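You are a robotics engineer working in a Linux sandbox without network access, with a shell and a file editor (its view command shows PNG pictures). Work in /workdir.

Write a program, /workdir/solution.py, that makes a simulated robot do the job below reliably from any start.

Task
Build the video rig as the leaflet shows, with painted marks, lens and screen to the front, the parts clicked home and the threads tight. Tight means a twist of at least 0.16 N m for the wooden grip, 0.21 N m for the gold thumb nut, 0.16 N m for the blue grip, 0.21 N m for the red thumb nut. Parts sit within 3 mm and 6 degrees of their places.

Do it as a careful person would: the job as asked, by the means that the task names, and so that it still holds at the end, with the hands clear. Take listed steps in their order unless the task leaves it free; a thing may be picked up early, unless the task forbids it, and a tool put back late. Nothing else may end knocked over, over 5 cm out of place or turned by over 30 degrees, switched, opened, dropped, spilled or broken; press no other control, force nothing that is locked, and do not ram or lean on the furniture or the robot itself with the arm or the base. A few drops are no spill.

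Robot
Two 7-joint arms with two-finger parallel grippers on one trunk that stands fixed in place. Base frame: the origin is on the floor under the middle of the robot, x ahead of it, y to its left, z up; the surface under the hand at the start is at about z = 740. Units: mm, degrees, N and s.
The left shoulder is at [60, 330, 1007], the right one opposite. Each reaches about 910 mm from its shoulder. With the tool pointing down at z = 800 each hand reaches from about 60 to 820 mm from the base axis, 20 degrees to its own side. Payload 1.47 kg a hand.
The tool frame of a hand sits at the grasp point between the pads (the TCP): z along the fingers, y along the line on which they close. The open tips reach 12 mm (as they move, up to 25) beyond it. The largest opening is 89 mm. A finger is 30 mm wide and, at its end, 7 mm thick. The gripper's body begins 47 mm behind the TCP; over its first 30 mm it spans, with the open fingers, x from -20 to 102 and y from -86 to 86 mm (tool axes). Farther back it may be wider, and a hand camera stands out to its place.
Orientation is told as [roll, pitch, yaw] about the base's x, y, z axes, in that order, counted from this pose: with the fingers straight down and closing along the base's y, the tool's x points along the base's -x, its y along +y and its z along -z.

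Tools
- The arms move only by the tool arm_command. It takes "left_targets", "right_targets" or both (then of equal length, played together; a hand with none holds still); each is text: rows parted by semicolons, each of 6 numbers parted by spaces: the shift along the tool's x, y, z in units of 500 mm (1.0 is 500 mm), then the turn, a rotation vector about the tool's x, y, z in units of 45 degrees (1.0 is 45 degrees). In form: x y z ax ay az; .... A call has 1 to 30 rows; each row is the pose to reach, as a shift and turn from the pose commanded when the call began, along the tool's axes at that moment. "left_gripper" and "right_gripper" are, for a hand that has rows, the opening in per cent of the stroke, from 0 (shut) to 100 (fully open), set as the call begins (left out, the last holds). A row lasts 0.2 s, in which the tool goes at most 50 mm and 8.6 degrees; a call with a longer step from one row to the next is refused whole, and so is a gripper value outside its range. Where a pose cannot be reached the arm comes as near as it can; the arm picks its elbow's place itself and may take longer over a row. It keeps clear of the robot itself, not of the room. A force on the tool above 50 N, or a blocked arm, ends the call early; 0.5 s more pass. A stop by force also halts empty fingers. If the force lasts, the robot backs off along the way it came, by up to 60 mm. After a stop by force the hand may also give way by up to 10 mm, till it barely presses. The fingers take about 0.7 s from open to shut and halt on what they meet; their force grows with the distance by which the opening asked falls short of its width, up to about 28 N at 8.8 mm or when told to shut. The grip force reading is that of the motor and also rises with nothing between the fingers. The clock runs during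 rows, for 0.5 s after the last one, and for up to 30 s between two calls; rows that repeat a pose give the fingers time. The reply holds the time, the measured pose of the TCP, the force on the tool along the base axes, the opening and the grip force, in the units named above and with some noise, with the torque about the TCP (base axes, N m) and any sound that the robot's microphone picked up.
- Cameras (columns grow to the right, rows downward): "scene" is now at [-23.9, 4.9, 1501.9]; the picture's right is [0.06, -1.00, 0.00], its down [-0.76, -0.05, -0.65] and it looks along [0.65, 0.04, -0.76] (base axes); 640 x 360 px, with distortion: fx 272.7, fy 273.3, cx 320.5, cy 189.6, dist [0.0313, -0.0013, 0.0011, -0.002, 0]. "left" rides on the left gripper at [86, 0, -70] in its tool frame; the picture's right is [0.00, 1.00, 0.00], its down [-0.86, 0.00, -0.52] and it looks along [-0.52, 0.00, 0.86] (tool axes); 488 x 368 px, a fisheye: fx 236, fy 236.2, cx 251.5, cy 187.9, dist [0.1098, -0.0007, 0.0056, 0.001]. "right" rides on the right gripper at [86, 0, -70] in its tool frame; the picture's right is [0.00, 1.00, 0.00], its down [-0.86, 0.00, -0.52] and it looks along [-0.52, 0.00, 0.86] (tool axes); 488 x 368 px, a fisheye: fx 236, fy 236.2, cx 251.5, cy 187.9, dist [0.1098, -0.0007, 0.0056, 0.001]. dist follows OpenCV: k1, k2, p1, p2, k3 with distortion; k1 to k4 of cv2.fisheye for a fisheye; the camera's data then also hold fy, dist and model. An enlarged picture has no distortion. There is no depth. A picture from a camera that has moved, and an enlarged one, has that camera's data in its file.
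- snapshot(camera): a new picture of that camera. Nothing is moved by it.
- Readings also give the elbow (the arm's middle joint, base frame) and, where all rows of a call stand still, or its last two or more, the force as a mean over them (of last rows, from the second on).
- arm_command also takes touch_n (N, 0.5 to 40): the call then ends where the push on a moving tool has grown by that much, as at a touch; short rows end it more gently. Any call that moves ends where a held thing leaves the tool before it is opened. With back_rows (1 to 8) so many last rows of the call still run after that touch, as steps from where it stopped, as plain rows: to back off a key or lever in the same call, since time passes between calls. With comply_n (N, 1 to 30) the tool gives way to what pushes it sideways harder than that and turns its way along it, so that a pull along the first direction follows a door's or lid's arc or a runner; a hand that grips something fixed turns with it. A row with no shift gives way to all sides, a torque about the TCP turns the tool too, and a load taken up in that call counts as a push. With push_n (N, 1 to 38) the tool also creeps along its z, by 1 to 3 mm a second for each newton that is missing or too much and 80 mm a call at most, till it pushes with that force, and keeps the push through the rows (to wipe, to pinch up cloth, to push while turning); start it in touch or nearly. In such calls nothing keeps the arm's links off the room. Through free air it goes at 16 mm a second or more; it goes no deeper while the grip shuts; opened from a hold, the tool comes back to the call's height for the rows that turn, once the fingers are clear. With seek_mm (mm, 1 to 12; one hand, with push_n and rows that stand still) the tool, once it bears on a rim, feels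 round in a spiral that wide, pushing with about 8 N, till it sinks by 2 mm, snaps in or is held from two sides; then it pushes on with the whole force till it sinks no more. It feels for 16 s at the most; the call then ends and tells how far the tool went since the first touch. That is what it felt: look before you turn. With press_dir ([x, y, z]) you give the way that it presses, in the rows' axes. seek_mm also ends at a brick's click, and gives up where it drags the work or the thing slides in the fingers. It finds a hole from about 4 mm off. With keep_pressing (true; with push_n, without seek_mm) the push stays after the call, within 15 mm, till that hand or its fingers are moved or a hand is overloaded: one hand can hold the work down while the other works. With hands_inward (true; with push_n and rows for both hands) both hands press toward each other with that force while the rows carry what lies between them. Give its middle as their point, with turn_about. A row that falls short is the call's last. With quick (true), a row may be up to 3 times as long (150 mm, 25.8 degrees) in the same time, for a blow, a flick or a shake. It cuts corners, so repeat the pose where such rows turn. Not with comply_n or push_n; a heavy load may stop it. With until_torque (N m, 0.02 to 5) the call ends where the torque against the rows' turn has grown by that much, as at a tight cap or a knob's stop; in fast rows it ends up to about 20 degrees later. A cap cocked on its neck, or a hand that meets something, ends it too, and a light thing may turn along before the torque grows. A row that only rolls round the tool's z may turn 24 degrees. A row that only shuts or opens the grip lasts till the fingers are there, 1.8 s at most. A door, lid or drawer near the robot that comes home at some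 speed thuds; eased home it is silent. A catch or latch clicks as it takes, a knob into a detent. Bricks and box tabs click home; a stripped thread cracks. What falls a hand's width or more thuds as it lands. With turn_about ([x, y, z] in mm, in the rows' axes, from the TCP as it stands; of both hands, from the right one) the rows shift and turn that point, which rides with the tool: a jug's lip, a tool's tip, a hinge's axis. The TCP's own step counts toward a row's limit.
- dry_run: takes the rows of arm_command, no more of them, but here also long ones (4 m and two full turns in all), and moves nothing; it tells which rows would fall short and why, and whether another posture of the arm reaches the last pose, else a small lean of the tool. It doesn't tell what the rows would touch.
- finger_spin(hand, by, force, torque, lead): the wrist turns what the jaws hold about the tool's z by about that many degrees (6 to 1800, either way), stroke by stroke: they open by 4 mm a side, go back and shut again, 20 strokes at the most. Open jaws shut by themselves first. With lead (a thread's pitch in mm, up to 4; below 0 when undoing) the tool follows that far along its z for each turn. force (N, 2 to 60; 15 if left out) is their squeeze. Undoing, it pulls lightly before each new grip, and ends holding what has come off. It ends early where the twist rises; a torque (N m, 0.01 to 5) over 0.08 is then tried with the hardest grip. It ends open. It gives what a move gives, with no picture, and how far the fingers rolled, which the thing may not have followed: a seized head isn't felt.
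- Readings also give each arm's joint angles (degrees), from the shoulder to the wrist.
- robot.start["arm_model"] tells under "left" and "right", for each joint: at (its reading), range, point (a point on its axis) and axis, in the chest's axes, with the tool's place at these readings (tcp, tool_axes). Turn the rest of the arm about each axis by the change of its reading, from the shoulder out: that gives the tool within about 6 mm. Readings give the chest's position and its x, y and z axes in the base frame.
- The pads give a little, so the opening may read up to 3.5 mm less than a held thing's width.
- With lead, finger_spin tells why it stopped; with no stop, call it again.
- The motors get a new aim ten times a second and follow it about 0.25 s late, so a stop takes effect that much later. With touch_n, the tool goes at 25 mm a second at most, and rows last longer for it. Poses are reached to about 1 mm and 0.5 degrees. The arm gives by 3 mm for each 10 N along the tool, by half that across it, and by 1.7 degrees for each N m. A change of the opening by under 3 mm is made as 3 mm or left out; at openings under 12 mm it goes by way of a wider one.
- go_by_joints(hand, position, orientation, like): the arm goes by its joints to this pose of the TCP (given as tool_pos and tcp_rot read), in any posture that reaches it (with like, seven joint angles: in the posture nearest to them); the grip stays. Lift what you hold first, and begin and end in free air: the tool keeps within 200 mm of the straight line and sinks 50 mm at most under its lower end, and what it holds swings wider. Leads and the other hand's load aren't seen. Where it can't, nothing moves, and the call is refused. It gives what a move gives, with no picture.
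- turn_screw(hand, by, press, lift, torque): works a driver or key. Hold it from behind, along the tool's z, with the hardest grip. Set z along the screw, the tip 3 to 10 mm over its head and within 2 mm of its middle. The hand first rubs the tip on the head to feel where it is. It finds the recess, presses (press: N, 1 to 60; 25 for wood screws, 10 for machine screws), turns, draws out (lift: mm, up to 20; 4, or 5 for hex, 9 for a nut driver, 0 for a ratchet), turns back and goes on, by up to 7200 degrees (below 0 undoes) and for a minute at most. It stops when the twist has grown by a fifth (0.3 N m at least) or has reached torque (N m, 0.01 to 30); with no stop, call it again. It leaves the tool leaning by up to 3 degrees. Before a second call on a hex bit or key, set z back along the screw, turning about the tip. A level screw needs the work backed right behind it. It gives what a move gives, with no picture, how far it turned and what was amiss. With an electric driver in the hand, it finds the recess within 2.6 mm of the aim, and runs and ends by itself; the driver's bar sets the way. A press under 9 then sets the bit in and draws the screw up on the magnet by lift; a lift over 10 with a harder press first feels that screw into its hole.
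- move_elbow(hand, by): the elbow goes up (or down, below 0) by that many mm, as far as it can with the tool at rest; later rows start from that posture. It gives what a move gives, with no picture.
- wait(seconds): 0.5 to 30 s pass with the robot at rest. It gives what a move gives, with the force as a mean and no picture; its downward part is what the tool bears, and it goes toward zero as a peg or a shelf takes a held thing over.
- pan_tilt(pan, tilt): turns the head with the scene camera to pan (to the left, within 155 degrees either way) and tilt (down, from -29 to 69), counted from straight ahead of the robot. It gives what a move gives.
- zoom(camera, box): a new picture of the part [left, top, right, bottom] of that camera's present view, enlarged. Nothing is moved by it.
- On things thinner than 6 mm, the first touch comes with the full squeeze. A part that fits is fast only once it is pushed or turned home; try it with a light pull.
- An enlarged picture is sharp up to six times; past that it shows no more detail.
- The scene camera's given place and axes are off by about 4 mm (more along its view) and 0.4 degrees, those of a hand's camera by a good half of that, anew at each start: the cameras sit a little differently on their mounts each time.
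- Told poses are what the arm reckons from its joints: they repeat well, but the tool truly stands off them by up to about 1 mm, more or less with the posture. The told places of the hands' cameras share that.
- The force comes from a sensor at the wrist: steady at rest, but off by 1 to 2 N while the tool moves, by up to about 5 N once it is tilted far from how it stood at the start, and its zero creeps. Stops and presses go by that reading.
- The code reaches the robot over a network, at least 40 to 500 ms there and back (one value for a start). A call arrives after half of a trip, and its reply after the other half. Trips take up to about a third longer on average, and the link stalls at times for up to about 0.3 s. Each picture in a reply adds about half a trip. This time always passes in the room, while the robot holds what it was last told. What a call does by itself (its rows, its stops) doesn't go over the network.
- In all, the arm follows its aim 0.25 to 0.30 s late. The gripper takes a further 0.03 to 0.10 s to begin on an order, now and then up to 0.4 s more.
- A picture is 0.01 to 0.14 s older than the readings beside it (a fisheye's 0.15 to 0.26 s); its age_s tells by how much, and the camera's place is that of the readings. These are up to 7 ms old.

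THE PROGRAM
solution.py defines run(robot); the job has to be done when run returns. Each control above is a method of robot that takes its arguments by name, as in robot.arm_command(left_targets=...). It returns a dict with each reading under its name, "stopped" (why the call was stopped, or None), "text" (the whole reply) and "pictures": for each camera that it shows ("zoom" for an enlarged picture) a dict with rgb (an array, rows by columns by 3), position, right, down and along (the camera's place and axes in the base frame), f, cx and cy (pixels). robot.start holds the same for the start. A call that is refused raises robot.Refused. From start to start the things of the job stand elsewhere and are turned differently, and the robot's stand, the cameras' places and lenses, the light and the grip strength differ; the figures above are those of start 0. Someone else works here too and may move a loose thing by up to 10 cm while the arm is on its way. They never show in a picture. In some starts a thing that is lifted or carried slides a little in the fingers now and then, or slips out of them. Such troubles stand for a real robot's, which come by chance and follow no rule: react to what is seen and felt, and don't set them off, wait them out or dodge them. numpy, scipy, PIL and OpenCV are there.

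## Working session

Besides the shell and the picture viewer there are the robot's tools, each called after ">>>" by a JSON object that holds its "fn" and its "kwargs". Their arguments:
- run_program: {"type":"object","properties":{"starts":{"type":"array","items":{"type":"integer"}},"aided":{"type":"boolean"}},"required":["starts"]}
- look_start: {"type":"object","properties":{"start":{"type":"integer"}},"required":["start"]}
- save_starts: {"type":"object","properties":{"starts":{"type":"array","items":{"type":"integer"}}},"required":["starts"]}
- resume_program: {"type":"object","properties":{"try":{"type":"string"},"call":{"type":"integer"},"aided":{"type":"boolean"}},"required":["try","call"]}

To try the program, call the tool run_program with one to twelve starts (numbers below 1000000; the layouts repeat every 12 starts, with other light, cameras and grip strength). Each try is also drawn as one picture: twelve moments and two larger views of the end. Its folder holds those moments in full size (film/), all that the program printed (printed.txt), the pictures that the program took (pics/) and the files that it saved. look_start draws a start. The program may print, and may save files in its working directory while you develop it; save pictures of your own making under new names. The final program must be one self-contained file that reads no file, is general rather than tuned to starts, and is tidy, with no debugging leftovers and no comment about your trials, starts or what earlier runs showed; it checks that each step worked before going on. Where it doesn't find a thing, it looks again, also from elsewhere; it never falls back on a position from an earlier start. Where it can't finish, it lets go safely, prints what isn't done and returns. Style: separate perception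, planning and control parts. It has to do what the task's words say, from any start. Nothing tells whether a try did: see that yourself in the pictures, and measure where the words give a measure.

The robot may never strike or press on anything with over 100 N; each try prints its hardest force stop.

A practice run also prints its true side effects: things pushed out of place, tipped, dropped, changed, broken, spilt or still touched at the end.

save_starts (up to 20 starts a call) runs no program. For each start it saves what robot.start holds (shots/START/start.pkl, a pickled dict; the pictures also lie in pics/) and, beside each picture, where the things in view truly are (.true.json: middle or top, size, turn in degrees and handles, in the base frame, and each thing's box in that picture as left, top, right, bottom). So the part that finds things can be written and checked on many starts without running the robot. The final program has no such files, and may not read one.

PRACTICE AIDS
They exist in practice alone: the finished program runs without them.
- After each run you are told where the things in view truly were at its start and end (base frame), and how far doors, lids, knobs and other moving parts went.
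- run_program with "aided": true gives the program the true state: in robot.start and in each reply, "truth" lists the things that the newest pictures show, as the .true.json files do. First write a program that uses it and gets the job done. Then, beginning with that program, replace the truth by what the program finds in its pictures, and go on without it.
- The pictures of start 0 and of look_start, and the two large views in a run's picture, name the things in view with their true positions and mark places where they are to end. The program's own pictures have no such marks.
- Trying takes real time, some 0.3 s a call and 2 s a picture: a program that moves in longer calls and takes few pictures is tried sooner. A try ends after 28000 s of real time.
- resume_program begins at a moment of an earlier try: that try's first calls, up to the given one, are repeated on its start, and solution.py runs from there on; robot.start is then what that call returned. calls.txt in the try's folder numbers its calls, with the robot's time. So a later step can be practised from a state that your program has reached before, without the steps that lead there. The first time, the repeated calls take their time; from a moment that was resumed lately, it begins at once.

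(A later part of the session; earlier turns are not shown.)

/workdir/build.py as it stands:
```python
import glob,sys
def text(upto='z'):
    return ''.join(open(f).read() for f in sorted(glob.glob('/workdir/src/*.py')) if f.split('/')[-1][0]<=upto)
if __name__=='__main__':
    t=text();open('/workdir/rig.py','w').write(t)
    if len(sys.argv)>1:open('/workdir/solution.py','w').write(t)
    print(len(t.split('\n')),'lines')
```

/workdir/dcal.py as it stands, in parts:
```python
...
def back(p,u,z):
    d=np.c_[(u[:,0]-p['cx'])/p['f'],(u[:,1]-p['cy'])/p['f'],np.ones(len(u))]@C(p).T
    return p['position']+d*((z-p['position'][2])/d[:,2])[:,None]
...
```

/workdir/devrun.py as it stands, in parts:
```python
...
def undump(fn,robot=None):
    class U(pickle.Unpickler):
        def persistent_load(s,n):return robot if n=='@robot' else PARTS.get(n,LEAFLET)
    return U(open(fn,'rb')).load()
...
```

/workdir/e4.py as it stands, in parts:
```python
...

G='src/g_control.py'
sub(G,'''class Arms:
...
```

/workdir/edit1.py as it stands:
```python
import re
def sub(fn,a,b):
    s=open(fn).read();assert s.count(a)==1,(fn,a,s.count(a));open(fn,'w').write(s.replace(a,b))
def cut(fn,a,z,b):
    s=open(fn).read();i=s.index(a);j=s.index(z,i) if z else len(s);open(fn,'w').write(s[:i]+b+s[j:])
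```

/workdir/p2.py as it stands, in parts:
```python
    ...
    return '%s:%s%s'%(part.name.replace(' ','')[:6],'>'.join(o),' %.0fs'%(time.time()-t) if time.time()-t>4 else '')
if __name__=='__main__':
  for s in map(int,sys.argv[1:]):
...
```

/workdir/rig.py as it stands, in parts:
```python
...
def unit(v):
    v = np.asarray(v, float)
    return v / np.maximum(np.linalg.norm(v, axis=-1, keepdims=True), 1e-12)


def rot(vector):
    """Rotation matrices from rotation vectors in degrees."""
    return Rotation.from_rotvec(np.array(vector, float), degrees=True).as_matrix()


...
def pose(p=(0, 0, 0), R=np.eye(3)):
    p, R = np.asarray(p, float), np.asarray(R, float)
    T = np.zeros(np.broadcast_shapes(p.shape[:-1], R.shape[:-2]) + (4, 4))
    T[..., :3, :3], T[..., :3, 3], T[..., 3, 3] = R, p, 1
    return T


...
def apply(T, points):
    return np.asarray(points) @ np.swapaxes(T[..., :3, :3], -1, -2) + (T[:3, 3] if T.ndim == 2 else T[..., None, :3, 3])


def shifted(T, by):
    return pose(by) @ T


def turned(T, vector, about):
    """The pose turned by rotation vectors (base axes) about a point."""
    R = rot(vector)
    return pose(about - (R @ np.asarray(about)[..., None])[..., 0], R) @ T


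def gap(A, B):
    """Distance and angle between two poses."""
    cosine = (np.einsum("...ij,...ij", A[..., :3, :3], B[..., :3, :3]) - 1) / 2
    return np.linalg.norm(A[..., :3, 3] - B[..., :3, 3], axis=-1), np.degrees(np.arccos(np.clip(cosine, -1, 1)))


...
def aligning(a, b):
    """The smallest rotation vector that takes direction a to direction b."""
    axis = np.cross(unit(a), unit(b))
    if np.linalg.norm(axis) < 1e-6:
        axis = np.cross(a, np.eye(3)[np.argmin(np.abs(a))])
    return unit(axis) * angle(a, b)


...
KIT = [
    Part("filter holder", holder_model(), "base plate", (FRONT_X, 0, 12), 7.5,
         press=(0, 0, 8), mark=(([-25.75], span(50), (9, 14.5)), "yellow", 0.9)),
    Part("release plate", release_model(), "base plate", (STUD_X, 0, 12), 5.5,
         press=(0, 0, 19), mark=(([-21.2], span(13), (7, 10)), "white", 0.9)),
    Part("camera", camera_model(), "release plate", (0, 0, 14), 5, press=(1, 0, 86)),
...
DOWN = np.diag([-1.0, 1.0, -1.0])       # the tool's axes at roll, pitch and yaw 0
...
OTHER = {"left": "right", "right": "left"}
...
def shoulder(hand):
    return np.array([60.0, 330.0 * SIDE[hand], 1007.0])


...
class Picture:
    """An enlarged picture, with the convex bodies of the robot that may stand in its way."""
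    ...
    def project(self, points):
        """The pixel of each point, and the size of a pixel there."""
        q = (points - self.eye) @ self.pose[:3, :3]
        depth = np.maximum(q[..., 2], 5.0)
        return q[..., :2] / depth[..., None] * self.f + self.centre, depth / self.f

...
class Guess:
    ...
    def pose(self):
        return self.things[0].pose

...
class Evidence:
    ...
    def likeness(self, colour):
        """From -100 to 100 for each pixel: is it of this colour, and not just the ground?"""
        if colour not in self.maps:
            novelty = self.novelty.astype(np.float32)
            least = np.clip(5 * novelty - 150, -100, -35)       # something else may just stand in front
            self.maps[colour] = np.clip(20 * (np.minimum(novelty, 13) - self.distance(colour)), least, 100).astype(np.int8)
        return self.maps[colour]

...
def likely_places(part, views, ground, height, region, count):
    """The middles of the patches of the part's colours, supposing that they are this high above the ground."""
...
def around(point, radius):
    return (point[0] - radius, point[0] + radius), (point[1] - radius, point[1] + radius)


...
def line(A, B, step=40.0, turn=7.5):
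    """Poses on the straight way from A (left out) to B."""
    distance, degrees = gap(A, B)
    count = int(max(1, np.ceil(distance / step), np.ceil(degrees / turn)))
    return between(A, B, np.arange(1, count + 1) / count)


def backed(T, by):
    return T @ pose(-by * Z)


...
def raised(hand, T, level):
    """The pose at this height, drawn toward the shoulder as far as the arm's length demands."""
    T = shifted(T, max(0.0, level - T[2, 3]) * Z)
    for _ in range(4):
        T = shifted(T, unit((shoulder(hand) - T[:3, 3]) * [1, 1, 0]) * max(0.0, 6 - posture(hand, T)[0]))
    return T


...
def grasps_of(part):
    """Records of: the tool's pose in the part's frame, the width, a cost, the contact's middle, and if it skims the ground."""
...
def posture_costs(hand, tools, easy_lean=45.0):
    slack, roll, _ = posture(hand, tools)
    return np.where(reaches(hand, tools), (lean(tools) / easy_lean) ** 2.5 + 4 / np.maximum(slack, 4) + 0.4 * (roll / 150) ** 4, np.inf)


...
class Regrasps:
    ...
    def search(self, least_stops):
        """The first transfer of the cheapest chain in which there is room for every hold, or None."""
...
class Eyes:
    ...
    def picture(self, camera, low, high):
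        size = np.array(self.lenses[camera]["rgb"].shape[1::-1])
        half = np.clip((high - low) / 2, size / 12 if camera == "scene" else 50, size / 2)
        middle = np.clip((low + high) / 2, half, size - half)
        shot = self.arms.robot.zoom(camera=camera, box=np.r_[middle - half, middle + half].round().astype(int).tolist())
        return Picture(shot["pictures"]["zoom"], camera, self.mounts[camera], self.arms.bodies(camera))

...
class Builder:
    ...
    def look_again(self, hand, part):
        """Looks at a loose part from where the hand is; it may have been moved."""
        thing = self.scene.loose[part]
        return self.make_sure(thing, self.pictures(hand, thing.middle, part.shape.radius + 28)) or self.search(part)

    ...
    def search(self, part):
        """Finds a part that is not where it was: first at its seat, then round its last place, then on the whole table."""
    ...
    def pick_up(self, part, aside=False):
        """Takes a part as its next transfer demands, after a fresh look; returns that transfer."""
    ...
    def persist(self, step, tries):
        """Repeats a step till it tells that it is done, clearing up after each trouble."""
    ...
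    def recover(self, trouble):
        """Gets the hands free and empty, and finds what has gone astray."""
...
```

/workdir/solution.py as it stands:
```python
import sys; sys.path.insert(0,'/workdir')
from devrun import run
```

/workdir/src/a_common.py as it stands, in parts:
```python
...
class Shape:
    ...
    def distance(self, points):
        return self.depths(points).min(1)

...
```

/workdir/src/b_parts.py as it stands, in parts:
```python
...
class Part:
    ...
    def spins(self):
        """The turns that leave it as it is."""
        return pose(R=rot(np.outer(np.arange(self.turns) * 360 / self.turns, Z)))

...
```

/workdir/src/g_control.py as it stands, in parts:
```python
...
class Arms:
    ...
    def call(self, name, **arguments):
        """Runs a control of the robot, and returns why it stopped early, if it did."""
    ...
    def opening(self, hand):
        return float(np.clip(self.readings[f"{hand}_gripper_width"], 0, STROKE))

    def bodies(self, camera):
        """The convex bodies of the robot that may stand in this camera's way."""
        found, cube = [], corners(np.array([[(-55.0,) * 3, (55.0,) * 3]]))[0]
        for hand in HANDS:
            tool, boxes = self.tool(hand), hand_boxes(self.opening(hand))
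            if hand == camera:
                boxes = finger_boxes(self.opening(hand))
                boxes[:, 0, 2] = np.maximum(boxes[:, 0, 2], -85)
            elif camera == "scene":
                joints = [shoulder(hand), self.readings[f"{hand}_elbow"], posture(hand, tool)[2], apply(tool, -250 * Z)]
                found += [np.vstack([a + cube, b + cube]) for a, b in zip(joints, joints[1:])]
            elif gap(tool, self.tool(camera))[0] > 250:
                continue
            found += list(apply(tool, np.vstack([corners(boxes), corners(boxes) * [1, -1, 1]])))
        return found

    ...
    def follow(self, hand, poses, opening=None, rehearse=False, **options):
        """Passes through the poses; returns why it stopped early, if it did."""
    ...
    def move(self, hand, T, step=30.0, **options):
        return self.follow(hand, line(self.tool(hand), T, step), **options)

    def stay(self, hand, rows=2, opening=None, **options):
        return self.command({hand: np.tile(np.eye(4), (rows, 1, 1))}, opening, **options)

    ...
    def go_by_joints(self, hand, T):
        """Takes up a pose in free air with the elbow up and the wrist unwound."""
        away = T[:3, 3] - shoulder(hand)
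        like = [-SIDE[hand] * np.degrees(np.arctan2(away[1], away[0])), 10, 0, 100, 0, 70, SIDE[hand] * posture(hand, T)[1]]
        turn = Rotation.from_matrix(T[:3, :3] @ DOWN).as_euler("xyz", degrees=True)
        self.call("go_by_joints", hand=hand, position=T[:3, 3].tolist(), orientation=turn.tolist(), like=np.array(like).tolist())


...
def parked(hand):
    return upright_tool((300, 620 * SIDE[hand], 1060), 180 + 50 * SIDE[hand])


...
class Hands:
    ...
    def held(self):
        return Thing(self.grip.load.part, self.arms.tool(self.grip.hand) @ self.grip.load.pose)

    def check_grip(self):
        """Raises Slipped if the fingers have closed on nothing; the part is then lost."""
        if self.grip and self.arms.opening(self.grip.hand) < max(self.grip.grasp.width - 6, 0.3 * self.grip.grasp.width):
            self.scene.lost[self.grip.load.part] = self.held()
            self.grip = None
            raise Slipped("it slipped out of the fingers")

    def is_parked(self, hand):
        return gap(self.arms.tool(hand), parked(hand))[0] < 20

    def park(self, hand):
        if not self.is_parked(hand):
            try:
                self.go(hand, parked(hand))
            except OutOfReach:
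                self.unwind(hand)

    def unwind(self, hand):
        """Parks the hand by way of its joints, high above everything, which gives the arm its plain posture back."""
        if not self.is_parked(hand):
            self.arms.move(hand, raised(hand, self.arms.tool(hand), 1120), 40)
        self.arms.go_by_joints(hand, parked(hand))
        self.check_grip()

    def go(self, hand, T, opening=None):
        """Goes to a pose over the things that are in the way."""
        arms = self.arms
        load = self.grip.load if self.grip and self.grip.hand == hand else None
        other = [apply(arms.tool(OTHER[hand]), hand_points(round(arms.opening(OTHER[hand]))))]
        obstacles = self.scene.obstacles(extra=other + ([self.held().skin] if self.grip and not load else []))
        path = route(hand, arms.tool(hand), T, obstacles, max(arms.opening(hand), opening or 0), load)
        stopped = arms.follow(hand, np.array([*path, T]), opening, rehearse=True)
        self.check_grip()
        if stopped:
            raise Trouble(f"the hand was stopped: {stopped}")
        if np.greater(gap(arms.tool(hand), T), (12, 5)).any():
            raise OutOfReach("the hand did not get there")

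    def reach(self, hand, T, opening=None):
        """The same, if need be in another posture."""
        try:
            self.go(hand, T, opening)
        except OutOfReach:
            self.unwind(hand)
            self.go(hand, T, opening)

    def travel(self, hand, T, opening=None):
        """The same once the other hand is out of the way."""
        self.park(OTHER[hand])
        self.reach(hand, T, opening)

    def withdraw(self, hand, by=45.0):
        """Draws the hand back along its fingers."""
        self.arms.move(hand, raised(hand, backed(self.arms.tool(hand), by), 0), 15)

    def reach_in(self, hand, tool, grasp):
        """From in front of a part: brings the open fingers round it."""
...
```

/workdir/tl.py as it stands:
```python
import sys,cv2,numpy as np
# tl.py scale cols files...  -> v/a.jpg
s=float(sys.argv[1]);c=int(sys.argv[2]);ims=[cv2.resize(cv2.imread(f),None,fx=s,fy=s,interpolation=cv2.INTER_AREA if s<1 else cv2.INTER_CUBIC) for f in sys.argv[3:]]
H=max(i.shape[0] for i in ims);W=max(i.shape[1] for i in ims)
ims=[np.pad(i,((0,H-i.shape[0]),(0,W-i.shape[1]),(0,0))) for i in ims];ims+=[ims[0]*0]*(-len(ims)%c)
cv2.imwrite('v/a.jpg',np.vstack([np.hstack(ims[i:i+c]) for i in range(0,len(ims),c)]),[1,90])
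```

View /workdir/v/a.jpg

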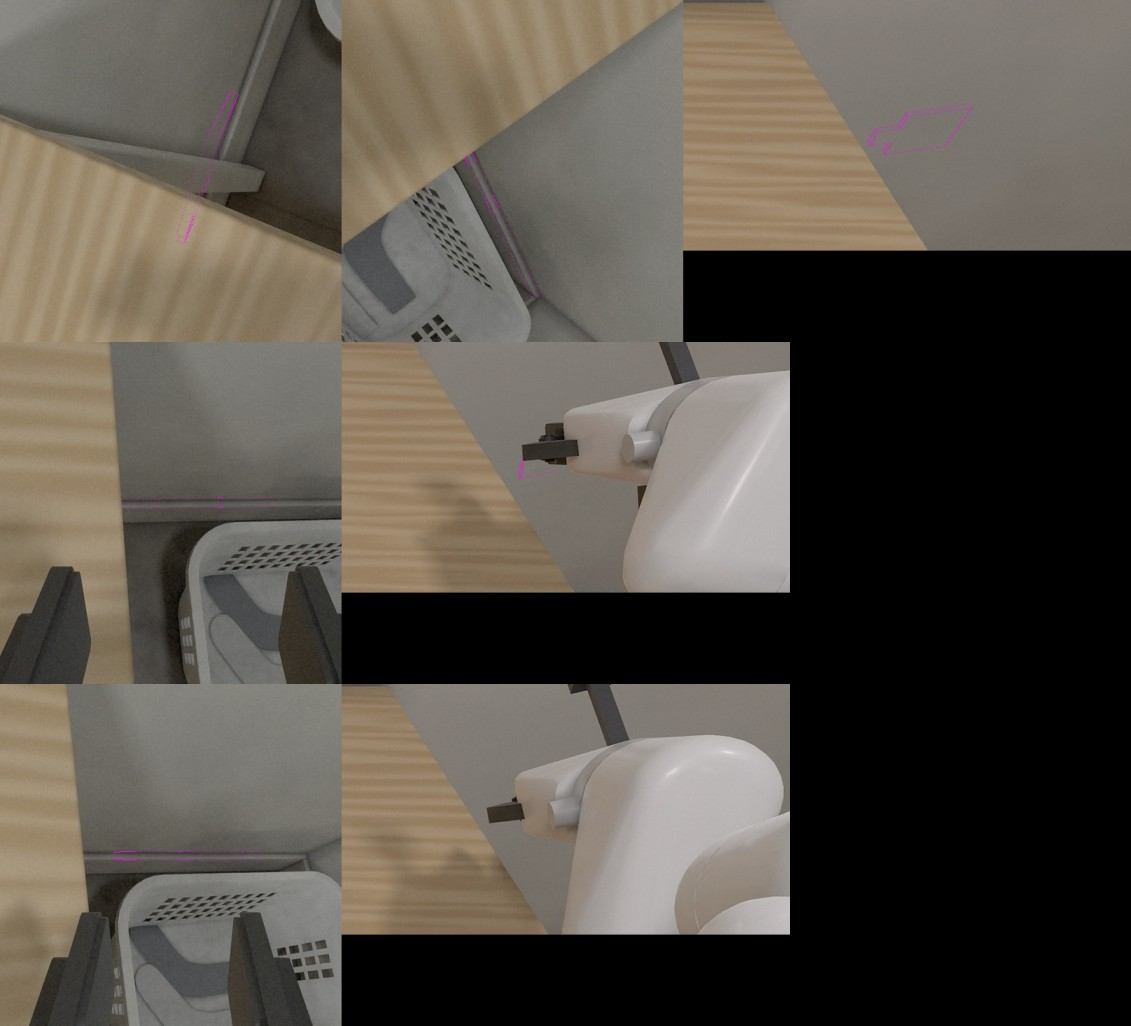

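```bash
cd /workdir && awk '$1>=1408 && $1<=1445' runs/024_start21/log.txt | cut -c1-190 | uniq | head -48; grep -h "atseat diffuser" runs/022*/log.txt runs/024_start2[23]/log.txt | cut -c1-60; grep -n "def outline" -A22 src/d_perception.py
```

```text
1408    r r4  (510.5 -272.5 871.3) (-41.7 14.5 -122.6) F (0.8 1.7 -0.2)  w 88.5
1411    r r21  (300.3 -620.5 1060.2) (-0.1 0.2 130.4) F (0.5 1.4 0.1)  w 88.5
1412  recheck LED li (443.1 -185.8 761.6) up(1.00 -0.00 -0.00) yaw -70  moved(0.7) v7/4
1412 PLAN LED light left y 75.4 lean 45/53 to (407.8 -12.3 744.5) cost 7.0 centre (6.1 0.0 54.7)
1414    l r25 gripper=97.1 (421.2 -123.2 818.7) (-0.3 45.1 110.2) F (1.2 0.1 -1.6)  w 88.9
1416  recheck LED li (443.5 -186.2 762.0) up(1.00 0.00 -0.00) yaw -70  moved(0.7) v7/7
1417    l r1  (426.0 -137.9 802.6) (0.3 44.9 110.7) F (1.2 0.2 -1.2)  w 88.9
1418    l r8 touch_n=4 (434.3 -162.8 777.8) (-0.3 45.0 110.2) F (1.0 0.2 -1.3)  w 88.9
1419    l r1  (435.2 -163.9 776.3) (-0.3 45.0 110.2) F (0.9 -0.1 -1.7)  w 88.9
1420    l r1 gripper=73.5 (435.2 -163.8 776.5) (-0.2 45.1 110.3) F (1.0 0.2 -1.3)  w 76.0
1421    l r4 touch_n=7.3 (435.4 -163.6 804.0) (-0.3 45.0 110.2) F (1.1 0.2 -2.6)  w 76.0
1422   DRY left hand would fall short: row 15, 16, 17, 18, 19, 20 (row 15: joint 1 at its end (1 is at the shoulder); short by 3.0 mm and 2.0 degrees; another posture of the arm reaches the 
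1423    l r20  (386.2 -30.6 824.3) (-37.3 -22.5 86.9) F (0.8 -0.2 -3.0)  w 76.0 left hand out of reach, approached as far as the arm can: row 15 (row 15: joint 1 at its end (1 is at the shou
1423 TROUBLE in go : the hand did not get there
1424    l r8  (385.5 -30.4 1120.0) (-37.2 -22.4 87.0) F (0.9 0.4 -3.0)  w 76.0
1425    l go_b  (300.1 620.4 1059.3) (0.0 -0.2 -129.9) F (0.9 0.3 -2.6)  w 76.0
1427    l r30  (318.0 467.3 1040.7) (-5.0 12.2 -168.6) F (0.8 0.0 -1.6)  w 65.0 heard: thud stopped in row 7 (left hand): the held thing left the tool; the commanded pose is now the measured
1427 TROUBLE in go : it slipped out of the fingers
1429    l r17 gripper=100.0 (320.5 423.8 1003.7) (-0.2 -5.8 80.0) F (0.9 0.5 -1.8)  w 88.9
1432    l r26 gripper=100.0 (467.2 414.6 950.6) (-39.3 2.2 -116.5) F (0.4 0.3 -2.0)  w 88.9
1434    l r4  (484.0 413.7 944.1) (-42.1 14.4 -102.6) F (0.8 0.3 -2.3)  w 88.9
1435 TROUBLE in go : there is no clear way for the hand
1437    l r11  (299.5 620.2 1059.9) (0.3 0.4 -130.3) F (1.0 0.3 -1.8)  w 88.9
1440    l r21 gripper=100.0 (346.9 518.4 916.1) (0.4 -5.5 80.1) F (0.8 0.3 -1.8)  w 88.9
1443    l r26 gripper=100.0 (430.6 473.5 876.2) (-39.2 2.4 -116.7) F (0.3 0.4 -2.0)  w 88.9
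1445    l r4  (439.9 468.1 871.7) (-41.3 14.7 -102.6) F (0.7 0.5 -1.9)  w 88.9
989  atseat diffuser sup 0.92 col 1.00 err(-1.5 -0.8 1.2) [9
905  atseat diffuser sup 0.88 col 1.00 err(-1.5 -0.5 -0.4) [
926  atseat diffuser sup 0.98 col 1.00 err(0.6 0.3 0.2) [918
1959  atseat diffuser NONE  [748.0, 752.0]
2168  atseat diffuser sup 0.93 col 1.00 err(0.8 0.1 0.2) [91
1484  atseat diffuser sup 0.96 col 1.00 err(0.7 0.0 -1.5) [9
42:    def outline(self, bodies, margin=0.0):
43-        """The mask of convex bodies given by their corners."""
44-        mask = np.zeros(self.rgb.shape[:2], np.uint8)
45-        for points in bodies:
46-            pixels, grain = self.project(points)
47-            if grain.max() * self.f > 10:
48-                hull = cv2.convexHull(np.round(np.clip(pixels, -2e4, 2e4)).astype(np.int32))
49-                cv2.fillConvexPoly(mask, hull, 1)
50-                cv2.polylines(mask, [hull], True, 1, int(min(2 * margin / grain.mean(), 20)) + 1)
51-        return mask > 0
52-
53-    @cached_property
54-    def smooth(self):
55-        return cv2.GaussianBlur(np.sqrt(self.rgb.astype(np.float32)), (0, 0), 0.8)
56-
57-    def nearest_edges(self, pixels, normals, reach):
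58-        """The offset along each normal to the likeliest edge within reach, and that edge's strength (0 to 1)."""
59-        steps = np.arange(-reach - 2, reach + 3, dtype=float)
60-        tangents = normals[:, ::-1] * [-1, 1]
61-        profile = 0
62-        for aside in (-1.5, 0, 1.5):
63-            grid = (pixels[:, None] + steps[:, None] * normals[:, None] + aside * tangents[:, None]).astype(np.float32)
64-            profile = profile + cv2.remap(self.smooth, grid, None, cv2.INTER_LINEAR, borderMode=cv2.BORDER_REPLICATE) / 3
```

```bash
cd /workdir && awk '$1>=838 && $1<=1003' runs/024_start22/log.txt | grep -E "recheck|PLAN|TROUBLE|gripper=15|heard|inhand" | cut -c1-150 | head -50; awk '$1>=810 && $1<=815' runs/024_start21/log.txt | cut -c1-150;
```

```text
841  recheck memory (626.8 -51.9 763.1) up(1.00 0.00 0.00) yaw 29 err(0.8 0.1 1.1) moved(0.5) v7/4
841 TROUBLE in plan_transfer : no grasp is free
841 PLAN drag memory card left lean 0 (-51.7 -18.8 0.0)
853  recheck memory (584.8 -68.0 762.8) up(1.00 0.00 0.00) yaw 30 err(0.8 -0.0 0.8) moved(10.0) v2/0
853 TROUBLE in plan_transfer : no grasp is free
853 PLAN drag memory card left lean 0 (-20.0 0.0 0.0)
863  recheck memory (566.2 -68.3 762.9) up(1.00 0.00 -0.00) yaw 30 err(0.2 -0.3 0.9) moved(1.5) v2/0
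863 TROUBLE in plan_transfer : no grasp is free
863 PLAN drag memory card left lean 0 (15.3 -12.9 0.0)
873  recheck memory (579.2 -78.6 763.2) up(1.00 -0.01 0.01) yaw 31 err(0.2 -0.6 1.2) moved(3.5) v2/0
873 TROUBLE in plan_transfer : no grasp is free
873 PLAN drag memory card left lean 0 (-15.3 12.9 0.0)
883  recheck memory (566.4 -67.5 762.9) up(1.00 0.00 -0.00) yaw 31 err(0.4 -0.5 0.9) moved(3.1) v2/0
883 TROUBLE in plan_transfer : no grasp is free
883 PLAN drag memory card left lean 0 (15.3 -12.9 0.0)
893  recheck memory (577.9 -77.8 763.2) up(1.00 0.00 0.01) yaw 31 err(0.9 0.2 1.2) moved(4.6) v2/0
893 TROUBLE in plan_transfer : no grasp is free
893 PLAN drag memory card left lean 0 (-23.5 8.6 0.0)
903  recheck memory (555.9 -69.5 763.0) up(1.00 0.00 -0.00) yaw 31 err(-0.1 -0.5 1.0) moved(1.5) v2/0
903 TROUBLE in plan_transfer : no grasp is free
903 PLAN drag memory card left lean 0 (20.0 0.0 0.0)
913  recheck memory (571.5 -69.7 762.9) up(1.00 0.00 -0.00) yaw 31 err(0.5 -0.7 0.9) moved(4.4) v2/0
913 TROUBLE in plan_transfer : no grasp is free
913 PLAN drag memory card left lean 0 (15.3 -12.9 0.0)
923  recheck memory (583.7 -81.0 763.1) up(1.00 -0.01 -0.01) yaw 32 err(0.7 0.0 1.1) moved(3.5) v2/0
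923 TROUBLE in plan_transfer : no grasp is free
923 PLAN drag memory card left lean 0 (10.0 -17.3 0.0)
933  recheck memory (589.2 -99.5 757.4) up(-0.88 -0.46 -0.10) yaw -166 err(0.2 0.5 1.4) moved(7.4) v2/0
933 PLAN memory card right z 31.7 lean 28/0 to (312.1 13.7 742.2) cost 17.6 centre (0.0 0.0 15.8)
939  recheck memory (589.3 -99.6 757.1) up(-0.89 -0.44 -0.10) yaw -166 err(0.3 0.4 1.1) moved(0.2) v4/2
944 TROUBLE in take : the fingers did not find it as thick as it is
945 PLAN memory card right z 31.7 lean 27/0 to (417.1 -313.7 742.2) cost 17.8 centre (0.0 0.0 15.8)
951  recheck memory (596.0 -120.8 749.8) up(1.00 0.00 -0.00) yaw 83 err(1.0 0.2 0.8) moved(23.5) v2/4
951 PLAN memory card left y 23.8 lean 0/45 HANDOVER cost 11.1 centre (0.0 0.0 2.8)
957  recheck memory (595.5 -120.8 750.3) up(1.00 0.00 0.00) yaw 83 err(0.5 0.2 1.3) moved(0.7) v4/2
961    l r1 gripper=15.5 (597.3 -108.1 774.3) (0.0 0.1 83.1) F (0.1 -0.3 1.9)  w 24.0
964 TROUBLE in go : it slipped out of the fingers
991  recheck memory (568.2 -120.4 750.0) up(1.00 0.00 0.00) yaw 81 err(0.2 -0.4 1.0) moved(0.7) v7/4
991 PLAN memory card left y 23.8 lean 0/45 HANDOVER cost 11.8 centre (0.0 0.0 2.8)
995  recheck memory (568.2 -120.2 750.4) up(1.00 0.00 -0.00) yaw 81 err(0.2 -0.2 1.4) moved(0.4) v7/7
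999    l r1 gripper=15.5 (571.2 -107.9 774.2) (0.1 0.0 81.0) F (0.4 -0.4 2.2)  w 24.0
1000 TROUBLE in take : it slipped out of the fingers
810    l r4 touch_n=7.5 (503.6 383.5 816.0) (-0.5 -12.1 167.1) F (0.3 0.7 -0.7)  w 68.0
812    l r15  (504.2 384.8 935.6) (-0.5 -11.9 167.2) F (0.3 1.3 -0.6)  w 60.8 heard: thud stopped in row 4 (left hand): the held thing left the tool; 
812 TROUBLE forced drop lens hood (482.6 389.8 931.4)
813   REFUSED arm_command row 1 steps farther than a row can; nothing moved
813 TROUBLE in go : row 1 steps farther than a row can; nothing moved
814    l r3 touch_n=7.5 (503.5 384.6 950.4) (-0.5 -11.9 167.2) F (0.4 1.0 -0.3)  w 60.8
814 TROUBLE in get_rid : it slipped out of the fingers
```

```bash
cd /workdir && cat > /tmp/e.py <<'E'
from edit1 import *
f='src/g_control.py'
sub(f,'''    def bodies(self, camera):''','''    def is_twisted(self, hand):
        """Whether the arm has wandered into a posture in which it soon comes to the end of a joint."""
        joints = self.readings[f"{hand}_joint angles"]
        return abs(joints[0]) > 115 or abs(joints[2]) > 85 or joints[5] < 0

    def bodies(self, camera):''')
cut(f,'    def park(self, hand):','    def go(self, hand, T','''    def park(self, hand):
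        with suppress(OutOfReach):
            if not self.is_parked(hand):
                self.go(hand, parked(hand))
        if not self.is_parked(hand) or self.arms.is_twisted(hand):
            self.unwind(hand)

    def unwind(self, hand):
        """Parks the hand by way of its joints, high above everything, which gives the arm its plain posture back."""
        arms = self.arms
        if not self.is_parked(hand):
            arms.move(hand, raised(hand, arms.tool(hand), 1120), 40)
        for share in (0.0, 0.5, 1.0):
            if share:
                arms.call("move_elbow", hand=hand, by=300)
                away = (arms.tool(hand)[:3, 3] - shoulder(hand)) * [1, 1, 0]
                arms.move(hand, shifted(arms.tool(hand), share * (380 * unit(away) - away)), 40)
            with suppress(Trouble):
                arms.go_by_joints(hand, parked(hand))
                break
        self.check_grip()

''')
sub(f,'''        self.park(OTHER[hand])
        self.reach(hand, T, opening)''','''        self.park(OTHER[hand])
        if self.arms.is_twisted(hand) and not self.grip:
            self.park(hand)
        self.reach(hand, T, opening)''')
E
PYTHONPATH=. python3 /tmp/e.py && python3 build.py && cat > dev.cfg <<'E'
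cks=()
def script(b,G):
    globals().update({k:v for k,v in G.items() if k not in('script',)})
    card=KIT[5];A=b.arms;H=b.hands
    tr=b.pick_up(card,True);h=tr.hand
    spot=tr.target[:3,3]
    T=pose((spot[0],spot[1],800),rot(-25*Y)@rot(180*Z)@DOWN)
    H.travel(h,T);A.stay(h,2,30);b.scene.lost[card]=H.held();H.grip=None
    b.search(card)
    V=[(0,10,1),(5,10,1),(12,10,1),(25,10,1),(5,3,1),(12,10,2)]
    for n in range(18):
        pre,sq,ax=V[n%6]
        try:
            th=b.scene.loose[card]
            if abs(th.pose[2,0])<0.98:log('EXP not flat');b.persist(partial(b.move_aside,card),3);continue
            gs=[(posture_costs(h,th.pose@s@g.pose)+abs(g.centre[2]-15)/9,i,j) for i,g in enumerate(grasps_of(card)) for j,s in enumerate(card.spins) if g.skim and abs(g.pose[ax,1])>.9]
            _,i,j=min(gs);g=grasps_of(card)[i]
            H.travel(h,backed(th.pose@card.spins[j]@g.pose,60),g.width+11)
            ss=b.look_again(h,card).pose@card.spins;src=ss[gap(ss,th.pose@card.spins[j])[1].argmin()]
            tool=src@g.pose;tool=turned(tool,aligning(tool[:3,2],-Z),apply(tool,25*Z))
            H.reach_in(h,tool,g);z0=A.tool(h)[2,3]
            if pre:A.stay(h,4,push_n=pre)
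            z1=A.tool(h)[2,3]
            A.stay(h,1,g.width-sq)
            w=A.opening(h);z2=A.tool(h)[2,3];res='miss'
            if w>g.width-1.5:
                here=A.tool(h);res='lift'
                A.move(h,shifted(here,28*Z),7)
                if A.opening(h)>g.width-1.5:
                    res='move';up=pose(here[:3,3]+40*Z,rot(35*Y*-1)@here[:3,:3]);st=A.tool(h)
                    A.follow(h,np.array([*line(st,up),*line(up,shifted(up,90*Z)),*line(shifted(up,90*Z),up),*line(up,st),st]))
                    if A.opening(h)>g.width-1.5:
                        res='wait';A.call('wait',seconds=12)
                        if A.opening(h)>g.width-1.5:
                            res='OK';A.move(h,pose(np.r_[here[:2,3],z0+1.5],here[:3,:3]),7)
            log('EXP',pre,sq,ax,res,'w %.1f z %.1f %.1f %.1f'%(w,z0,z1-z0,z2-z0));print(pre,sq,ax,res,end='; ')
            A.stay(h,1,g.width+11);H.withdraw(h,60);b.look_again(h,card)
        except Trouble as e:
            log('EXP trouble',e);b.recover(e)
            if card not in b.scene.loose:b.search(card)
E
```

```text
3214 lines
```

>>> {"fn": "run_program", "kwargs": {"starts": [20,22], "aided": true}}

```text
start 20: the program ran to its end; ended at 642 s after 407 calls; force stops 0; side effects: none; picture: runs/025_start20/film.png
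truly, at the start (base frame, mm): rig base plate middle [695.0, 30.0, 760.0], turned -90.0 degrees; yellow filter middle [780.0, 380.0, 794.0], turned -90.0 degrees; purple filter middle [780.0, 270.0, 794.0], turned -90.0 degrees; lens hood middle [600.0, 404.0, 788.0], turned -114.0 degrees; top bar middle [472.0, 66.0, 758.0], turned -70.0 degrees; white diffuser middle [780.0, -345.0, 779.0], turned -90.0 degrees; release plate middle [600.0, 200.0, 758.0], turned -90.0 degrees; white camera middle [715.0, 252.0, 791.0], turned -90.0 degrees; orange battery middle [486.0, 425.0, 753.0], turned 106.0 degrees; memory card middle [540.0, 280.0, 764.0], turned -90.0 degrees; bubble level middle [426.0, 352.0, 751.0], turned 108.0 degrees; filter holder middle [677.0, 451.0, 772.0], turned -81.0 degrees; wooden grip middle [710.0, -191.0, 763.0], turned -101.0 degrees; gold thumb nut middle [646.0, -399.0, 749.0], turned 126.0 degrees; blue grip middle [767.0, -160.0, 763.0], turned -123.0 degrees; red thumb nut middle [549.0, -337.0, 755.0], turned 77.0 degrees
truly, at the end (base frame, mm): rig base plate middle [695.0, 30.0, 760.0], turned -90.0 degrees; yellow filter middle [780.0, 380.0, 794.0], turned -90.0 degrees; purple filter middle [780.0, 270.0, 794.0], turned -90.0 degrees; lens hood middle [600.0, 404.0, 788.0], turned -114.0 degrees; top bar middle [472.0, 66.0, 758.0], turned -70.0 degrees; white diffuser middle [780.0, -345.0, 779.0], turned -90.0 degrees; release plate middle [600.0, 200.0, 758.0], turned -90.0 degrees; white camera middle [715.0, 252.0, 791.0], turned -90.0 degrees; orange battery middle [486.0, 425.0, 753.0], turned 106.0 degrees; memory card middle [469.0, 285.0, 752.0], turned -44.0 degrees; bubble level middle [426.0, 352.0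, 751.0], turned 108.0 degrees; filter holder middle [677.0, 451.0, 772.0], turned -81.0 degrees; wooden grip middle [710.0, -191.0, 763.0], turned -101.0 degrees; gold thumb nut middle [646.0, -399.0, 749.0], turned 126.0 degrees; blue grip middle [767.0, -160.0, 763.0], turned -123.0 degrees; red thumb nut middle [549.0, -337.0, 755.0], turned 77.0 degrees
built 0 calls 407 real 534  troubles 0

start 22: the program ran to its end; ended at 192 s after 110 calls; force stops 0; side effects: none; picture: runs/025_start22/film.png
truly, at the start (base frame, mm): rig base plate middle [695.0, 30.0, 760.0], turned -90.0 degrees; yellow filter middle [780.0, 380.0, 794.0], turned -90.0 degrees; purple filter middle [780.0, 270.0, 794.0], turned -90.0 degrees; lens hood middle [607.0, 419.0, 788.0], turned -91.0 degrees; top bar middle [426.0, 115.0, 751.0], turned 103.0 degrees; white diffuser middle [780.0, -345.0, 779.0], turned -90.0 degrees; release plate middle [600.0, 200.0, 758.0], turned -90.0 degrees; white camera middle [670.0, 255.0, 791.0], turned -90.0 degrees; orange battery middle [582.0, 302.0, 755.0], turned -104.0 degrees; memory card middle [540.0, 280.0, 764.0], turned -90.0 degrees; bubble level middle [370.0, 382.0, 751.0], turned 39.0 degrees; filter holder middle [715.0, 425.0, 774.0], turned 120.0 degrees; wooden grip middle [780.0, -140.0, 821.0], turned -90.0 degrees; gold thumb nut middle [635.0, -135.0, 755.0], turned -90.0 degrees; blue grip middle [705.0, -140.0, 821.0], turned -90.0 degrees; red thumb nut middle [589.0, -162.0, 755.0], turned -159.0 degrees
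truly, at the end (base frame, mm): rig base plate middle [695.0, 30.0, 760.0], turned -90.0 degrees; yellow filter middle [780.0, 380.0, 794.0], turned -90.0 degrees; purple filter middle [780.0, 270.0, 794.0], turned -90.0 degrees; lens hood middle [607.0, 419.0, 788.0], turned -91.0 degrees; top bar middle [426.0, 115.0, 751.0], turned 103.0 degrees; white diffuser middle [780.0, -345.0, 779.0], turned -90.0 degrees; release plate middle [600.0, 200.0, 758.0], turned -90.0 degrees; white camera middle [670.0, 255.0, 791.0], turned -90.0 degrees; orange battery middle [582.0, 302.0, 755.0], turned -104.0 degrees; memory card middle [471.0, 314.0, 752.0], turned 180.0 degrees; bubble level middle [370.0, 382.0, 751.0], turned 39.0 degrees; filter holder middle [715.0, 425.0, 774.0], turned 120.0 degrees; wooden grip middle [780.0, -140.0, 821.0], turned -90.0 degrees; gold thumb nut middle [635.0, -135.0, 755.0], turned -90.0 degrees; blue grip middle [705.0, -140.0, 821.0], turned -90.0 degrees; red thumb nut middle [589.0, -162.0, 755.0], turned -159.0 degrees
Traceback (most recent call last):
  File "/workdir/devrun.py", line 140, in run
    if 'script' in CFG:CFG['script'](b,globals())
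                       ~~~~~~~~~~~~~^^^^^^^^^^^^^
  File "<string>", line 9, in script
  File "/workdir/devrun.py", line 59, in g
    try:r=f(*a,**k)
          ~^^^^^^^^
  File "/workdir/rig.py", line 2769, in search
    raise Trouble("it is nowhere to be seen")
rig.Trouble: it is nowhere to be seen

built 0 calls 110 real 184  troubles 1
```

```bash
cd /workdir && grep EXP runs/025_start20/log.txt; grep -v "^[0-9]*    [lr] " runs/025_start22/log.txt | tail -n +22 | cut -c1-150 | head -14; ls runs/025_start22/ov;  O=runs/025_start22/ov; python3 tl.py 0.6 1 $(ls $O/* | tail -3)
```

```text
102 EXP not flat
118 EXP not flat
135 EXP not flat
152 EXP not flat
173 EXP not flat
190 EXP not flat
207 EXP not flat
223 EXP not flat
240 EXP not flat
256 EXP not flat
272 EXP not flat
289 EXP not flat
306 EXP not flat
323 EXP not flat
339 EXP not flat
356 EXP not flat
373 EXP not flat
390 EXP not flat
59   found leafle (915.8 33.6 871.8) up(0.00 0.00 1.00) yaw 0 
59 CHECKPOINT s t 88 cpu 78
59 PLAN memory card left x 2.1 lean 0/0 aside to (470.0 315.0 741.8) cost 4.1 centre (0.0 0.0 27.1)
63  recheck memory (539.3 279.6 765.8) up(0.00 -0.00 1.00) yaw -0 err(-0.7 -0.4 1.8) moved(0.6) v5/3
63  facing (0.8 0.1) 2
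110 TROUBLE in search : it is nowhere to be seen
110 Traceback (most recent call last):
  File "/workdir/devrun.py", line 140, in run
    if 'script' in CFG:CFG['script'](b,globals())
                       ~~~~~~~~~~~~~^^^^^^^^^^^^^
  File "<string>", line 9, in script
  File "/workdir/devrun.py", line 59, in g
    try:r=f(*a,**k)
          ~^^^^^^^^
0063_look.jpg
```

View /workdir/v/a.jpg

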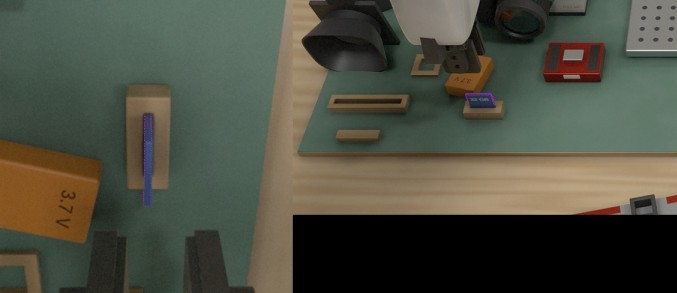

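```bash
cd /workdir && ls runs/025_start22/pics | grep png | tail -22 | tr '\n' ' '; python3 tl.py 0.6 4 $(ls runs/025_start22/pics/*zoom.png | tail -18 | head -8); cat dbg.py | head -30; sed -n 1,41p src/d_perception.py
```

```text
065_zoom.png 070_zoom.png 077_zoom.png 078_zoom.png 096_zoom.png 102_zoom.png 105_zoom.png 110_zoom.png 111_zoom.png 112_zoom.png 113_zoom.png 114_zoom.png 115_zoom.png 116_zoom.png 119_zoom.png 120_zoom.png 122_zoom.png 123_zoom.png 126_zoom.png 127_zoom.png 129_zoom.png 130_zoom.png import os,sys
os.makedirs('/tmp/w',exist_ok=True);_c=os.getcwd();os.chdir('/tmp/w')
from devrun import *
os.chdir(_c)
def show(pics,things,others=(),fn='v/a.jpg',s=1.0,reach=.8):
    ims=[]
    for p in pics:
        im=cv2.resize((255*(p.rgb/255.)**.65).astype(np.uint8),None,fx=s,fy=s,interpolation=cv2.INTER_CUBIC)
        for t in things:
            pts,al,ln=model_lines(t,p,[o for o in list(things)+list(others) if o is not t])
            if not len(pts):continue
            px,gr=p.project(pts);n=unit(np.cross(pts-p.eye,al))@p.pose[:3,:2]
            off,st=p.nearest_edges(px,unit(n),max(2,int(np.ceil(reach/gr.mean()))))
            for q,o,w,g in zip(px,off,st,gr):
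                cv2.circle(im,tuple(np.round(((q+.5)*s-.5)*8).astype(int)),10,(0,255,0) if w>.4 and abs(o*g)<.4+.5*g else (255,0,255),-1,cv2.LINE_AA,3)
        ims.append(im)
    H=max(i.shape[0] for i in ims)
    cv2.imwrite(fn,np.hstack([np.pad(i,((0,H-i.shape[0]),(0,0),(0,0))) for i in ims])[...,::-1],[1,92])


# ======================================================================================================
# Perception: pictures, and fitting models to their edges
# ======================================================================================================

def corners(boxes):
    """The eight corners of each box."""
    pick = np.array(list(itertools.product((0, 1), repeat=3)))
    return boxes[:, pick, np.arange(3)]


class Picture:
    """An enlarged picture, with the convex bodies of the robot that may stand in its way."""

    def __init__(self, shot, camera, mount, robot_bodies):
        axes = Rotation.from_matrix(np.c_[shot["right"], shot["down"], shot["along"]]).as_matrix()
        self.camera, self.rgb, self.f, self.centre = camera, shot["rgb"], shot["f"], np.array([shot["cx"], shot["cy"]])
        self.size = np.array(self.rgb.shape[1::-1])
        self.told = pose(shot["position"], axes)
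        self.pose = self.told @ mount
        self.free = ~self.outline(robot_bodies, 1.5)

    @property
    def eye(self):
        return self.pose[:3, 3]

    def project(self, points):
        """The pixel of each point, and the size of a pixel there."""
        q = (points - self.eye) @ self.pose[:3, :3]
        depth = np.maximum(q[..., 2], 5.0)
        return q[..., :2] / depth[..., None] * self.f + self.centre, depth / self.f

    def inside(self, pixels, border=0):
        return ((pixels >= border) & (pixels <= self.size - 1 - border)).all(-1)

    def shows(self, points, border=3):
        pixels = self.project(points)[0]
        at = np.clip(np.round(pixels), 0, self.size - 1).astype(int)
        return self.inside(pixels, border) & self.free[at[..., 1], at[..., 0]]
```

View /workdir/v/a.jpg

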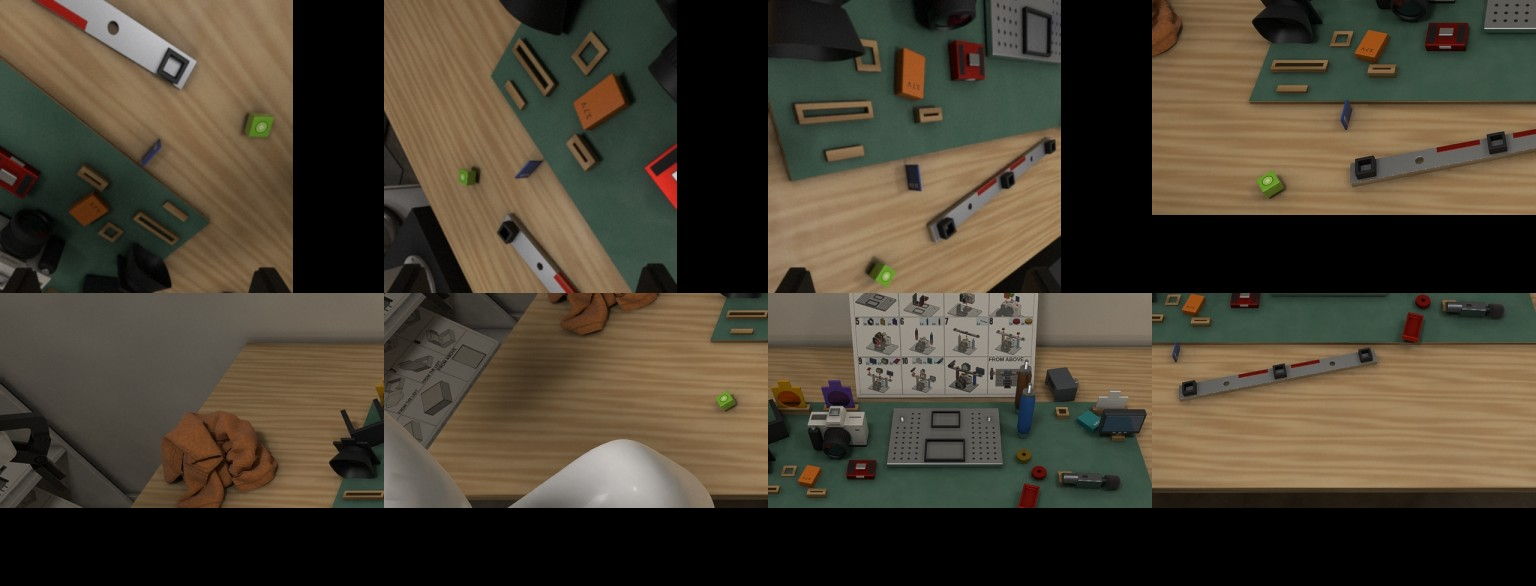

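```bash
cd /workdir && cat > s1.py <<'E'
from dbg import *
import json,glob
def load(fn,b):
    j=json.load(open(fn.replace('.png','.json')));j['rgb']=cv2.imread(fn)[...,::-1].copy()
    cam='scene' if j['position'][2]>1400 else ('left' if len(sys.argv)<9 and LEFT else 'right')
    return Picture(j,cam,b.eyes.mounts[cam],[])
LEFT=True
if __name__=='__main__':
    b,_=undump('runs/024_start22/ck_s.pkl')
    fs=sorted(glob.glob('runs/025_start22/pics/*zoom.png'))[-18:-14]
    pics=[load(f,b) for f in fs];card=KIT[5];del b.scene.loose[card]
    views=b.views(pics,card)
    for v in views:
        p=np.round(v.picture.project(np.array([471,314,752.]))[0]).astype(int)
        w=np.zeros_like(v.open);w[p[1]-2:p[1]+3,p[0]-2:p[0]+3]=1
        print(p,np.median(v.tones[w].astype(float),0).round(2),np.median(v.distance('blue',w)),np.median(v.novelty[w]),v.open[w].mean(),v.likeness('blue')[w].mean())
    print(likely_places(card,views,b.scene.ground,12,around((470,315),150),6))
    print(card.faces)
E
python3 s1.py; grep -n "def frame_along" -B30 src/a_common.py | grep -n "^.*def " 
```

```text
[251 256] [-0.52 -0.02  0.29] 19.862127 25.0 1.0 -27.36
[242 281] [-0.69 -0.06  0.28] 16.875591 25.0 1.0 -35.0
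[241 295] [-1.05 -0.08  0.18] 18.417395 25.0 1.0 -35.0
[324 191] [-0.65 -0.02  0.24] 19.587692 25.0 1.0 -35.0
[(np.float64(480.0), np.float64(313.0), 0)]
[(array([-1.,  0.,  0.]), np.float64(84.95754893077958)), (array([ 0., -1.,  0.]), np.float64(5.042451069008363)), (array([0., 0., 1.]), np.float64(3.7900816280983456)), (array([ 0.,  0., -1.]), np.float64(3.790081627817595))]
2:71-def turned(T, vector, about):
8:77-def gap(A, B):
14:83-def angle(a, b):
18:87-def aligning(a, b):
26:95-def between(A, B, shares):
31:100:def frame_along(direction):
```

```bash
cd /workdir && awk '$1>=1445 && $1<=1500' runs/024_start21/log.txt | cut -c1-140 | head -44; ls runs/024_start20/pics/*.json | head -3; cat runs/024_start20/pics/1511_zoom.json | head -c 600
```

```text
1445    l r4  (439.9 468.1 871.7) (-41.3 14.7 -102.6) F (0.7 0.5 -1.9)  w 88.9
1448    l r11  (300.8 619.1 1060.4) (-0.1 0.2 -129.8) F (0.8 0.4 -1.9)  w 88.9
1449  recheck LED li (347.7 525.8 762.1) up(1.00 -0.00 -0.00) yaw 50  moved(0.3) v6/3
1449 PLAN LED light left y 75.4 lean 0/0 to (428.8 0.0 766.3) cost 10.1 centre (4.0 0.0 40.6)
1451    l r8 gripper=97.1 (342.1 519.6 833.0) (-0.2 0.0 -129.8) F (0.6 0.5 -1.8)  w 88.9
1453  recheck LED li (347.6 526.0 761.8) up(1.00 0.00 0.00) yaw 50  moved(0.4) v7/6
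1454    l r1  (343.3 521.2 809.5) (0.3 -0.3 -129.8) F (0.4 0.5 -1.8)  w 88.9
1455    l r8 touch_n=4 (342.9 521.1 773.8) (-0.1 0.0 -129.9) F (0.4 0.6 -1.8)  w 88.9
1456    l r1  (342.5 520.2 771.9) (-0.1 0.0 -129.9) F (0.6 0.6 -1.8)  w 88.9
1457    l r1 gripper=73.5 (342.9 520.4 772.3) (0.0 0.1 -129.8) F (-0.1 0.0 0.9)  w 76.0
1458    l r4 touch_n=7.3 (343.3 520.4 800.0) (0.0 0.0 -129.8) F (0.4 0.5 -2.9)  w 76.0
1460    l r22  (385.5 -0.2 798.5) (-0.1 0.1 180.0) F (0.2 0.5 -2.6)  w 76.0
1462  inhand sup 0.85 seen 633 d (1.5 0.3 -0.3) (0.1 -0.3 -0.2) doubt (0.3 0.2 0.3 0.2 0.2 0.2) 
1463    l r4 touch_n=4 (386.3 0.2 776.7) (-0.2 0.5 179.5) F (0.9 0.6 -2.8)  w 76.0
1464    l r8 touch_n=2.5 (386.2 0.5 772.5) (0.2 0.4 180.0) F (0.3 0.1 -1.9)  w 76.0 touch5
1465    l r1 gripper=97.1 (386.3 0.6 772.5) (0.2 0.4 180.0) F (0.4 0.4 -1.7)  w 85.9
1466    l r4  (385.7 0.4 832.5) (0.3 0.5 180.0) F (0.3 0.7 -2.2)  w 85.9
1466 PLAN LED light right y 75.4 lean 45/53 to (412.1 4.9 744.5) cost 7.0 centre (6.1 0.0 54.7)
1468    l r18  (302.2 620.4 1061.6) (-0.1 -0.1 -130.4) F (0.4 0.3 -2.0)  w 85.9
1468 TROUBLE in go : there is no clear way for the hand
1468 PLAN LED light left y 75.4 lean 45/53 to (407.8 -12.3 744.5) cost 7.0 centre (6.1 0.0 54.7)
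1468 TROUBLE in go : there is no clear way for the hand
1468 PLAN LED light right y 75.4 lean 45/53 to (407.3 12.8 744.5) cost 7.6 centre (11.2 0.0 61.3)
1468 TROUBLE in go : there is no clear way for the hand
1468 PLAN LED light left y 75.4 lean 45/53 to (392.9 295.1 744.5) cost 7.6 centre (11.2 0.0 61.3)
1468 TROUBLE in go : there is no clear way for the hand
1468 PLAN LED light left y 75.4 lean 45/53 to (397.2 312.3 744.5) cost 7.6 centre (11.2 0.0 61.3)
1468 TROUBLE in go : there is no clear way for the hand
1468 PLAN LED light right y 75.4 lean 45/53 to (377.7 -4.3 744.5) cost 7.7 centre (11.2 0.0 61.3)
1468 TROUBLE in go : there is no clear way for the hand
1468 PLAN LED light right y 75.4 lean 45/53 to (412.1 4.9 744.5) cost 9.0 centre (6.1 0.0 54.7)
1468 TROUBLE in go : there is no clear way for the hand
1468 PLAN LED light left y 75.4 lean 45/53 to (407.8 -12.3 744.5) cost 9.0 centre (6.1 0.0 54.7)
1468 TROUBLE in go : there is no clear way for the hand
1468 PLAN LED light right y 75.4 lean 45/53 to (407.3 12.8 744.5) cost 9.6 centre (11.2 0.0 61.3)
1468 TROUBLE in go : there is no clear way for the hand
1468 PLAN LED light left y 75.4 lean 45/53 to (392.9 295.1 744.5) cost 9.6 centre (11.2 0.0 61.3)
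1468 TROUBLE in go : there is no clear way for the hand
1468 PLAN LED light left y 75.4 lean 45/53 to (397.2 312.3 744.5) cost 9.6 centre (11.2 0.0 61.3)
1468 TROUBLE in go : there is no clear way for the hand
1468 PLAN LED light right y 75.4 lean 45/53 to (377.7 -4.3 744.5) cost 9.7 centre (11.2 0.0 61.3)
1468 TROUBLE in go : there is no clear way for the hand
1468 PLAN LED light left z 49.2 lean 45/45 to (390.7 -33.8 778.7) cost 10.1 centre (8.2 30.6 43.0)
1470    l r28 gripper=67.6 (388.1 85.4 825.1) (0.2 45.0 90.5) F (0.6 0.3 -1.6)  w 60.0
runs/024_start20/pics/000_left.json
runs/024_start20/pics/000_right.json
runs/024_start20/pics/000_scene.json
{"position": [519.6, -390.9, 1180.2], "right": [-0.0031, -1.0, -0.0003], "down": [-0.9318, 0.0027, 0.3632], "along": [-0.3632, 0.0014, -0.9318], "f": 474.4, "cx": 9.8, "cy": 418.9, "age_s": 0.194}
```

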